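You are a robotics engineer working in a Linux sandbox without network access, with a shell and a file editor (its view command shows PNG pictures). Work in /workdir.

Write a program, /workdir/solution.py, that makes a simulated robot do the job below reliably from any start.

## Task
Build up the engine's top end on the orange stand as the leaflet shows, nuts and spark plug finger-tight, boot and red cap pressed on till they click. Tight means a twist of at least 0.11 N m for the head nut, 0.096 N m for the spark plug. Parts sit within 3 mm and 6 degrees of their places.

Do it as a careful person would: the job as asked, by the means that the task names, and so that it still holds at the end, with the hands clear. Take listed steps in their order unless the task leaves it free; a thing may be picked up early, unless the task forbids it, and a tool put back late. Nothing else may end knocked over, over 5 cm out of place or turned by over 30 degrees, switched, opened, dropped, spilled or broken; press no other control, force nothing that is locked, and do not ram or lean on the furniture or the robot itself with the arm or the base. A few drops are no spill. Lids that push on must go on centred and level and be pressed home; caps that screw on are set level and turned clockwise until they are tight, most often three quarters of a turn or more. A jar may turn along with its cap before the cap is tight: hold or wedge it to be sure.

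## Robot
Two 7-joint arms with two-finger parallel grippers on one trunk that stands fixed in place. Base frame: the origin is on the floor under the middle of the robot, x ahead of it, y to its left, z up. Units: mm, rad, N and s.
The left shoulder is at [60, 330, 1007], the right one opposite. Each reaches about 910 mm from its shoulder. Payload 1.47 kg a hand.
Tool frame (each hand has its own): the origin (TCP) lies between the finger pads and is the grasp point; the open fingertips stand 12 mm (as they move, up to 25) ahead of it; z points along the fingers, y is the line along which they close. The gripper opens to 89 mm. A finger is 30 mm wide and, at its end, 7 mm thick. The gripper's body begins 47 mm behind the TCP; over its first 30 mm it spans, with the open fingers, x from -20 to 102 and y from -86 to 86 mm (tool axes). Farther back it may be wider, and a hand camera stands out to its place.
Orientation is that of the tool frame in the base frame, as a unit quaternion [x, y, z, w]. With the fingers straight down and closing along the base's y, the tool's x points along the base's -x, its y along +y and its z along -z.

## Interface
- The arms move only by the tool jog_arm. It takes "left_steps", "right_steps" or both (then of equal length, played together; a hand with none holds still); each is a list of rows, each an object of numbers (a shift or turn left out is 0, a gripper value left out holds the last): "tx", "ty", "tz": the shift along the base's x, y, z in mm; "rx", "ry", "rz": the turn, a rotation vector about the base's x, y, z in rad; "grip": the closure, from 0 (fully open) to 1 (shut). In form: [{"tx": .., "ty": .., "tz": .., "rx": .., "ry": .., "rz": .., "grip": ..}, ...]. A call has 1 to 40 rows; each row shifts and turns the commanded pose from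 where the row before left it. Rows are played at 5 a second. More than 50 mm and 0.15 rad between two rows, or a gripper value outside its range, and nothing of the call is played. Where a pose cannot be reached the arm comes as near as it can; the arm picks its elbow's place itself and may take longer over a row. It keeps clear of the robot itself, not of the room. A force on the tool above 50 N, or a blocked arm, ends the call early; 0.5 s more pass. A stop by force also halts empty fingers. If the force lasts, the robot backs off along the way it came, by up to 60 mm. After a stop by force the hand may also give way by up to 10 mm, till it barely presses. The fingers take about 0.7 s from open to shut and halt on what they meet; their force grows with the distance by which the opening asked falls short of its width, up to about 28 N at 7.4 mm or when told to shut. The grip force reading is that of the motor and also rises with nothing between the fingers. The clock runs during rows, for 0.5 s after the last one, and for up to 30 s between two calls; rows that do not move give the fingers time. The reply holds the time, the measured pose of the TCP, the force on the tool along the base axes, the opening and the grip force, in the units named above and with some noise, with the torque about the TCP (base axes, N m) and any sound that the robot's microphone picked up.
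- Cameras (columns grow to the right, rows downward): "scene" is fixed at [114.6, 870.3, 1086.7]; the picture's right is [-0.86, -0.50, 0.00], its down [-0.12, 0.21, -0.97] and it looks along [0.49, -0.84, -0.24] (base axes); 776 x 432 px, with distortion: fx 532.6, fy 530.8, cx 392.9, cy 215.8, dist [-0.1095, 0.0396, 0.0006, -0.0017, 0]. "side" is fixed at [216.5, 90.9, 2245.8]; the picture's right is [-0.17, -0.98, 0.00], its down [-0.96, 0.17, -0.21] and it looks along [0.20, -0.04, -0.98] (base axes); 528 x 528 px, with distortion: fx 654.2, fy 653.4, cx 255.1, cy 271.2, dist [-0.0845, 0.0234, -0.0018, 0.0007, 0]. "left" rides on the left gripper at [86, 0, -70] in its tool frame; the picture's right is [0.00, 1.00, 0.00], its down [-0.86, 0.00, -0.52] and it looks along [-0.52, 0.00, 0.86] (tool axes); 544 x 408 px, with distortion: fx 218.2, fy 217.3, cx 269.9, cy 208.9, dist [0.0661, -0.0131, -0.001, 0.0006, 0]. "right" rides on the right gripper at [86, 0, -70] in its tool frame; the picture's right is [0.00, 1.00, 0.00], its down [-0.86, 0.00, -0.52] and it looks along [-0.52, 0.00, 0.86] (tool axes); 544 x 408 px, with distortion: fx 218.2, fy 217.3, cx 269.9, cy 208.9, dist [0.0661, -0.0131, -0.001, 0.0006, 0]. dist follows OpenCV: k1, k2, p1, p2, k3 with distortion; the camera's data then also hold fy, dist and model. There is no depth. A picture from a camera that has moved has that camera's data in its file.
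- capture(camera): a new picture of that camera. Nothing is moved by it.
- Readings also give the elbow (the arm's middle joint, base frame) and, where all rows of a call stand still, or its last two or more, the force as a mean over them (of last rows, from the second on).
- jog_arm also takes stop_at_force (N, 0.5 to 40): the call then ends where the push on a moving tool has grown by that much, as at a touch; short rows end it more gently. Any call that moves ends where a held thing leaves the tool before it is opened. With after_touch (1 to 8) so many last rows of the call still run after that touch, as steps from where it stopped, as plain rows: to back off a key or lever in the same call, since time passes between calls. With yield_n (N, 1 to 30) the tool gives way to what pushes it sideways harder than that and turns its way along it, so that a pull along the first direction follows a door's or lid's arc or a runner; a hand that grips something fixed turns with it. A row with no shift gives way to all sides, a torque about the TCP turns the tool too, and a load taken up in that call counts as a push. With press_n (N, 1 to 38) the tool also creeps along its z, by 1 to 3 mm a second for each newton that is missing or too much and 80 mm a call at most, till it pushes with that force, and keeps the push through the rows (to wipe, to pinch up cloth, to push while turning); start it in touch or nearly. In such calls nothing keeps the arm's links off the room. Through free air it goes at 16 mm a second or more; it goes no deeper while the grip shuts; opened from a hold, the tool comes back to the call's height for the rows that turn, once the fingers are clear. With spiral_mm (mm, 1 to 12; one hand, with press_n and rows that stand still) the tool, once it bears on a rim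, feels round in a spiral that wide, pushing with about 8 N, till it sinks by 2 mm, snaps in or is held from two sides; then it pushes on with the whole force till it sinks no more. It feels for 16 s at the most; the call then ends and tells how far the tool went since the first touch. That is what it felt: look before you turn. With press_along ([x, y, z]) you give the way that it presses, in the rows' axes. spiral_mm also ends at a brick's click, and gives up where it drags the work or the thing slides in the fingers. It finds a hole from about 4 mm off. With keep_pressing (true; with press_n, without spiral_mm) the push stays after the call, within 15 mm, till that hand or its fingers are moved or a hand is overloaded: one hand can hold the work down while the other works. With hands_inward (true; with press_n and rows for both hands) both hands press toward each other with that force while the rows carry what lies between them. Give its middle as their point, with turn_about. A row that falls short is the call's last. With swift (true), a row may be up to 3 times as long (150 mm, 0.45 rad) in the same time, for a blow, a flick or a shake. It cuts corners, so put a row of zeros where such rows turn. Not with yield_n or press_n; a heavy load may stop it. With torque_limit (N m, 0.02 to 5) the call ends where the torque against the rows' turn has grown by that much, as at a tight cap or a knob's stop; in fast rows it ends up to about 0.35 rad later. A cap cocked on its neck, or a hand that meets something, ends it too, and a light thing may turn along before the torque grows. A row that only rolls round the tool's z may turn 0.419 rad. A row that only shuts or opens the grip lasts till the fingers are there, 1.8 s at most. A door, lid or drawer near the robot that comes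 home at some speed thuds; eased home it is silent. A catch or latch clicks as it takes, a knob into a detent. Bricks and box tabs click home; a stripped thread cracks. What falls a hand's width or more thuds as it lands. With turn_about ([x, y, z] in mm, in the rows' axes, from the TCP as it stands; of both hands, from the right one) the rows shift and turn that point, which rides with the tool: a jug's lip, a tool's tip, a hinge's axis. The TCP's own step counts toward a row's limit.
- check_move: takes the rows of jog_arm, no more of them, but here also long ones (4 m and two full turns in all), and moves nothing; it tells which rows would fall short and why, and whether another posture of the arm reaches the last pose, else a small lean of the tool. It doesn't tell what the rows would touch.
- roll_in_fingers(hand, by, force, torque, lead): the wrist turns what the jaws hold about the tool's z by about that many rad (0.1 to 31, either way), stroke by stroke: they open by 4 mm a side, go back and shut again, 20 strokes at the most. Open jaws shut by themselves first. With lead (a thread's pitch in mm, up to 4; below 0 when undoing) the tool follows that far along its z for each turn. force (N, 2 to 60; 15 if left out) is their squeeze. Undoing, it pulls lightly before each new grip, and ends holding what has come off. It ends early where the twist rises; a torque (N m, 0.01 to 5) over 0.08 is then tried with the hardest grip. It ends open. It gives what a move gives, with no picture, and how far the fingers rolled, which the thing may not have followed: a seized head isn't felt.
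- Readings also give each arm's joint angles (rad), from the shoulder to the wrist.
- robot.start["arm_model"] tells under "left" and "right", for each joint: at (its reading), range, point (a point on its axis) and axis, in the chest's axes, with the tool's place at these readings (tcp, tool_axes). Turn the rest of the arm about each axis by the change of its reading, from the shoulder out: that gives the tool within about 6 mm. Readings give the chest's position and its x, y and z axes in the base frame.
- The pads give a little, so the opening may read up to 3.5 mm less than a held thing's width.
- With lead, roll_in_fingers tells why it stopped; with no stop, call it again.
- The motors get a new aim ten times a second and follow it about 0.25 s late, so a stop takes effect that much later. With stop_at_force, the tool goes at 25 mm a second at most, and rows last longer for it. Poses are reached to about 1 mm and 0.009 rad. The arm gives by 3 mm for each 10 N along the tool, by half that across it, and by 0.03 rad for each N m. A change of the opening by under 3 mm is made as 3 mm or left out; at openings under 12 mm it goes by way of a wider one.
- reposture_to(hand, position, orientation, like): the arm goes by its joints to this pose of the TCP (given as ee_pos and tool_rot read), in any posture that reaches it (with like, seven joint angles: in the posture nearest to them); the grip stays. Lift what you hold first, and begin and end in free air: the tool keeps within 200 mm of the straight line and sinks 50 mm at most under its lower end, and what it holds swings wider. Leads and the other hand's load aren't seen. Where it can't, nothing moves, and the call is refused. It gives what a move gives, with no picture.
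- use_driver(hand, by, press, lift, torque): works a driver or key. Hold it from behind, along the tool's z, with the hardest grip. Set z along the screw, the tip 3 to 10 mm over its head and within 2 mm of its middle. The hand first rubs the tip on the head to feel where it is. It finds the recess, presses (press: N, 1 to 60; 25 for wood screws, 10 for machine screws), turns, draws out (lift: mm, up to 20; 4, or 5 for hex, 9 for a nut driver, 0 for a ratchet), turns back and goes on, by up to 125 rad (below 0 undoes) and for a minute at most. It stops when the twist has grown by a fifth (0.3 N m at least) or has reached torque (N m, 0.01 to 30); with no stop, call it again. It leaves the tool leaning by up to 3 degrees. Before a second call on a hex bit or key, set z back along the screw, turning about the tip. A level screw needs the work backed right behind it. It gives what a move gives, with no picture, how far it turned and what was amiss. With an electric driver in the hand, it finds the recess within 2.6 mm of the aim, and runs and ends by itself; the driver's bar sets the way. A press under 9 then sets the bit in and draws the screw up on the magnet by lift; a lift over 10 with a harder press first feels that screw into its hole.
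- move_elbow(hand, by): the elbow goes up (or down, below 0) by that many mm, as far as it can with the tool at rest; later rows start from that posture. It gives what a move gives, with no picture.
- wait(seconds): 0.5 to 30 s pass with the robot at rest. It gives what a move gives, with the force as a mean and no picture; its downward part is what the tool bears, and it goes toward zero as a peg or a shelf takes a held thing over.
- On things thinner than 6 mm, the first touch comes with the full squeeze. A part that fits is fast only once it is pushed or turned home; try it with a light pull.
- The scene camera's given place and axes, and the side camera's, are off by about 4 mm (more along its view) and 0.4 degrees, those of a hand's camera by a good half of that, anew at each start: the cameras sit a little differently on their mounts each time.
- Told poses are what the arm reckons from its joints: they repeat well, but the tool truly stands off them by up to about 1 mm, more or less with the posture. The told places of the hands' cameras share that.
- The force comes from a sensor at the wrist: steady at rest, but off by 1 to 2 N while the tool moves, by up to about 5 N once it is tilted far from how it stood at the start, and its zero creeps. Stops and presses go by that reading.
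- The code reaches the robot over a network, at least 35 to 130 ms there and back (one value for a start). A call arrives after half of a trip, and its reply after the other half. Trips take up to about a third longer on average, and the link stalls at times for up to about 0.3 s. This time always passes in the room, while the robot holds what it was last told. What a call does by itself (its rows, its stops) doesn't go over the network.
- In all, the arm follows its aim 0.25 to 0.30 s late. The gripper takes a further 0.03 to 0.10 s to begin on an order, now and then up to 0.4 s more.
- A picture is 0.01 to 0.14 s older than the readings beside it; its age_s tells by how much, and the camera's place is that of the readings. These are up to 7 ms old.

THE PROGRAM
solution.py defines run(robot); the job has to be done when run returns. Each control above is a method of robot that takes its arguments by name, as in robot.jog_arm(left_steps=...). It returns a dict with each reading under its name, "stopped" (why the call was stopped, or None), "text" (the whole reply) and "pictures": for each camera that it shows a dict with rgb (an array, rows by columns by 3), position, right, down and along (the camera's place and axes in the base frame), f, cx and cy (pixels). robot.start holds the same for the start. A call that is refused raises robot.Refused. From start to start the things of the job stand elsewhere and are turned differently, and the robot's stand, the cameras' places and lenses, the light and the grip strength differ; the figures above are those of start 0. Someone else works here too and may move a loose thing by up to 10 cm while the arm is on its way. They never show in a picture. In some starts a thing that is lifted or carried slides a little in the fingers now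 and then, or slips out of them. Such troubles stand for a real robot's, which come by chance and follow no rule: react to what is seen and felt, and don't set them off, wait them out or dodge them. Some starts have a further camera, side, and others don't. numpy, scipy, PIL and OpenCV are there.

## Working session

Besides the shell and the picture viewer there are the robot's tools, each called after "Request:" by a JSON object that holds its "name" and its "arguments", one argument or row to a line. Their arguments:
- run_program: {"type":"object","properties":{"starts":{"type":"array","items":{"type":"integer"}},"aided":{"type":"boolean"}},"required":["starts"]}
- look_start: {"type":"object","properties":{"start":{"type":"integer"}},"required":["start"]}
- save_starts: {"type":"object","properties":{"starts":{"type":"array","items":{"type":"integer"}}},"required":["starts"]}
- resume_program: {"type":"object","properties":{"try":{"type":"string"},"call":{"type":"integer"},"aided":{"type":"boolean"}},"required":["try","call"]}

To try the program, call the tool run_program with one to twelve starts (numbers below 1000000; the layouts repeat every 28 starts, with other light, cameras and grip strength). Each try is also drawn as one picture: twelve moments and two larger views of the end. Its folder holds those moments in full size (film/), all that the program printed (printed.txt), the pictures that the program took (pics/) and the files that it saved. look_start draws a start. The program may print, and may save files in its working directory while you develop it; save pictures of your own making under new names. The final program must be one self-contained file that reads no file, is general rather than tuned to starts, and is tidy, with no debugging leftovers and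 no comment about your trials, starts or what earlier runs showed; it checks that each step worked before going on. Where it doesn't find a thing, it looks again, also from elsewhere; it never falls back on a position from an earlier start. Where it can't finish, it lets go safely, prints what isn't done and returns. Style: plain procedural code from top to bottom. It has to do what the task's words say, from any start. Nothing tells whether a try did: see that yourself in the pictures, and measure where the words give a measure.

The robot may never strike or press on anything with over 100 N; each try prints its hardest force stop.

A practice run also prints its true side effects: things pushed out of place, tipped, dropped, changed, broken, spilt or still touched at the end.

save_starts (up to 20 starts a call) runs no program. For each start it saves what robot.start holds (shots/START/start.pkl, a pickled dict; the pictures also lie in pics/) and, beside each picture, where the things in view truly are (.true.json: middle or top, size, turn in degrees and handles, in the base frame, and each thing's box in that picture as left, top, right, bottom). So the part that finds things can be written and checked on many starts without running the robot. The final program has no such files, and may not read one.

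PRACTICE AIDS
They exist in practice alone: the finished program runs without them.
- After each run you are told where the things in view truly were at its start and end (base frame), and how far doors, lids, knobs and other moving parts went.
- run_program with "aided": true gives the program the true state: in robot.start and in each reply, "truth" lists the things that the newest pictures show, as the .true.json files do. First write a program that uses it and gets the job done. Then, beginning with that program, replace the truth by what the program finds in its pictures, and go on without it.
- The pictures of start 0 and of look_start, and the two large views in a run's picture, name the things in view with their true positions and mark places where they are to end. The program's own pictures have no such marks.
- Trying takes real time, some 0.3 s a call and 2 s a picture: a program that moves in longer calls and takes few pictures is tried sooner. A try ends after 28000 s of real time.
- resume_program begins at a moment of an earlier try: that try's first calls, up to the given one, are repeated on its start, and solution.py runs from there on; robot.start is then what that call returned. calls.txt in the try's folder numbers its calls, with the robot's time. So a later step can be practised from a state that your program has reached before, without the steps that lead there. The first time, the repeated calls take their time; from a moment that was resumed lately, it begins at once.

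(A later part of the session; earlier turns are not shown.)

View /workdir/tmp/b.png

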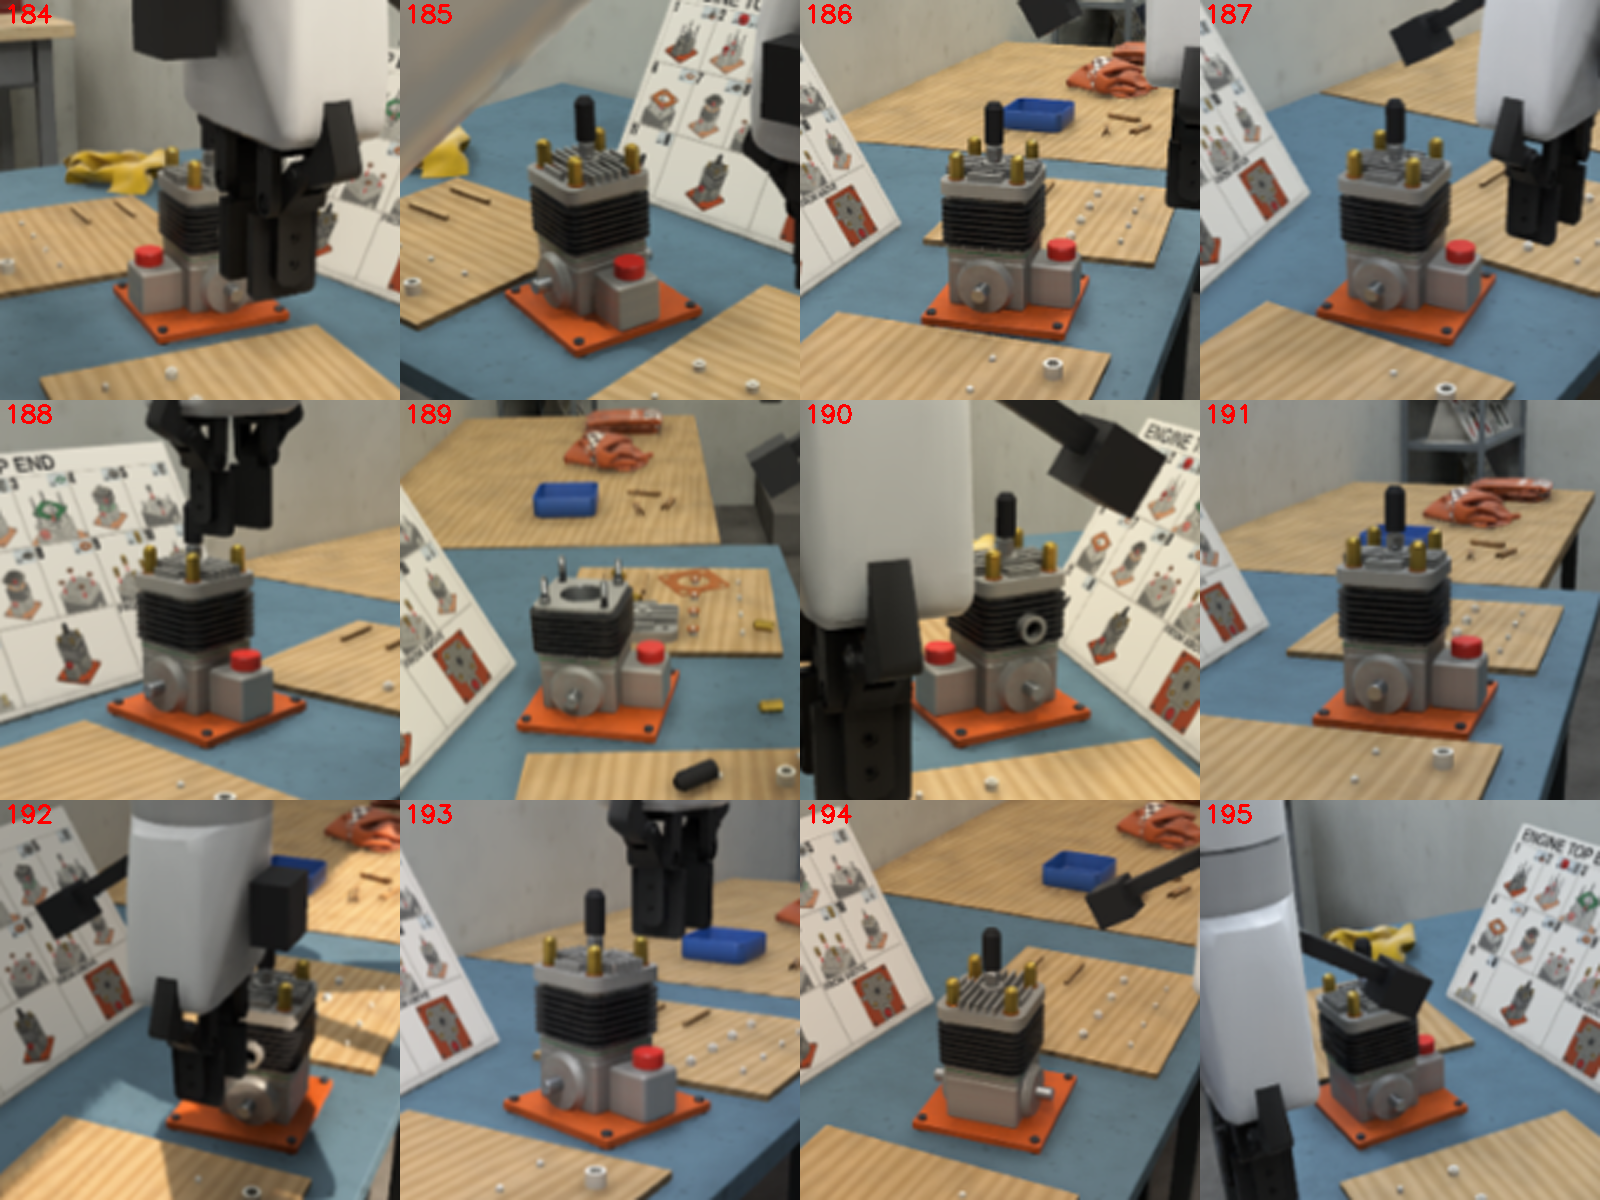

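View /workdir/tmp/a.png

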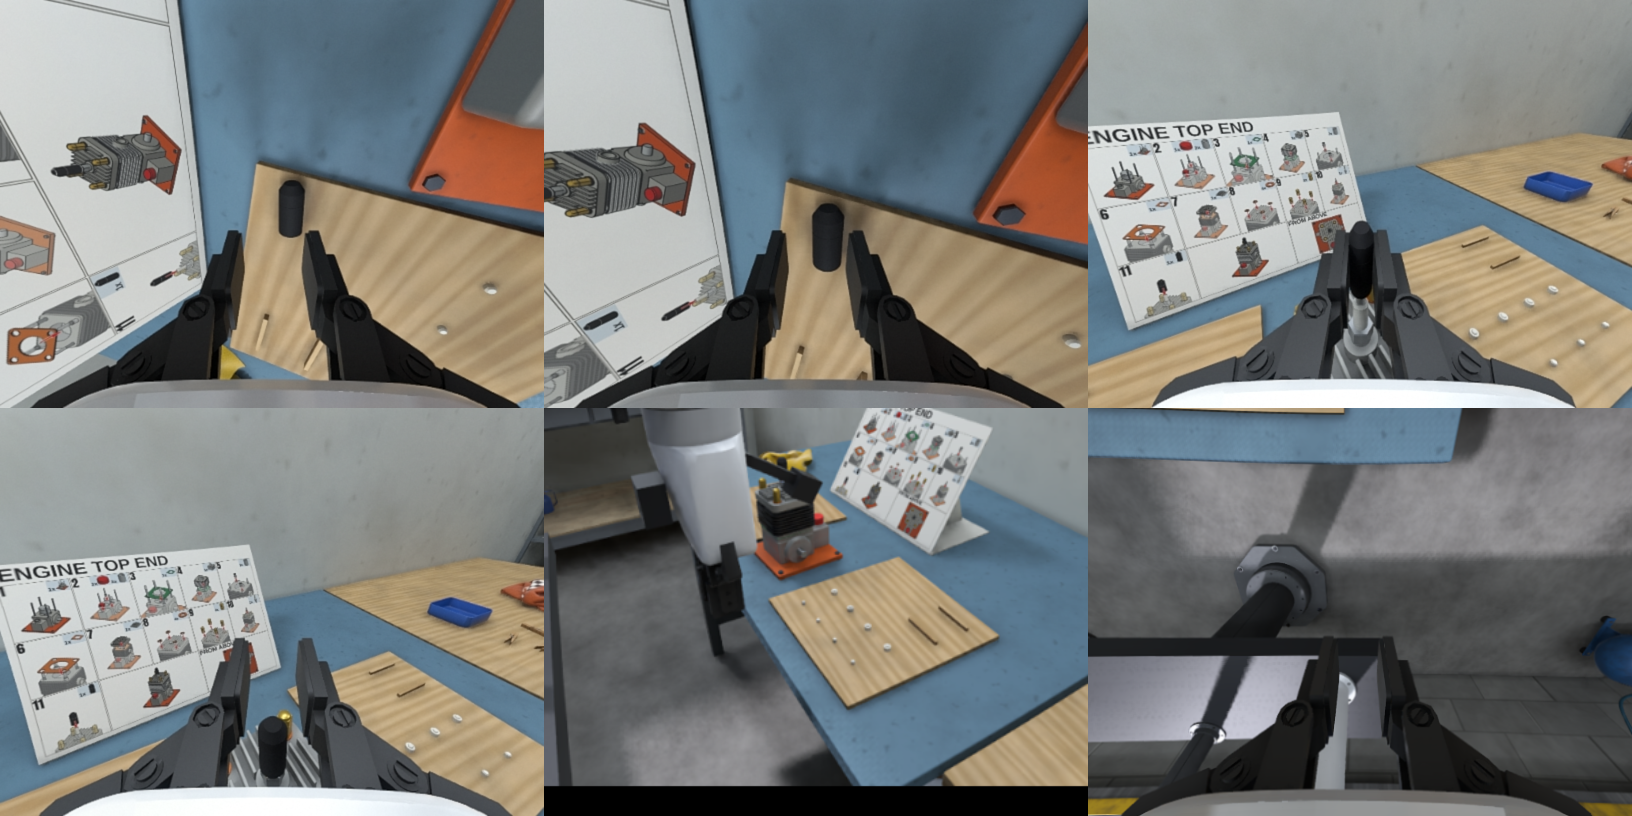

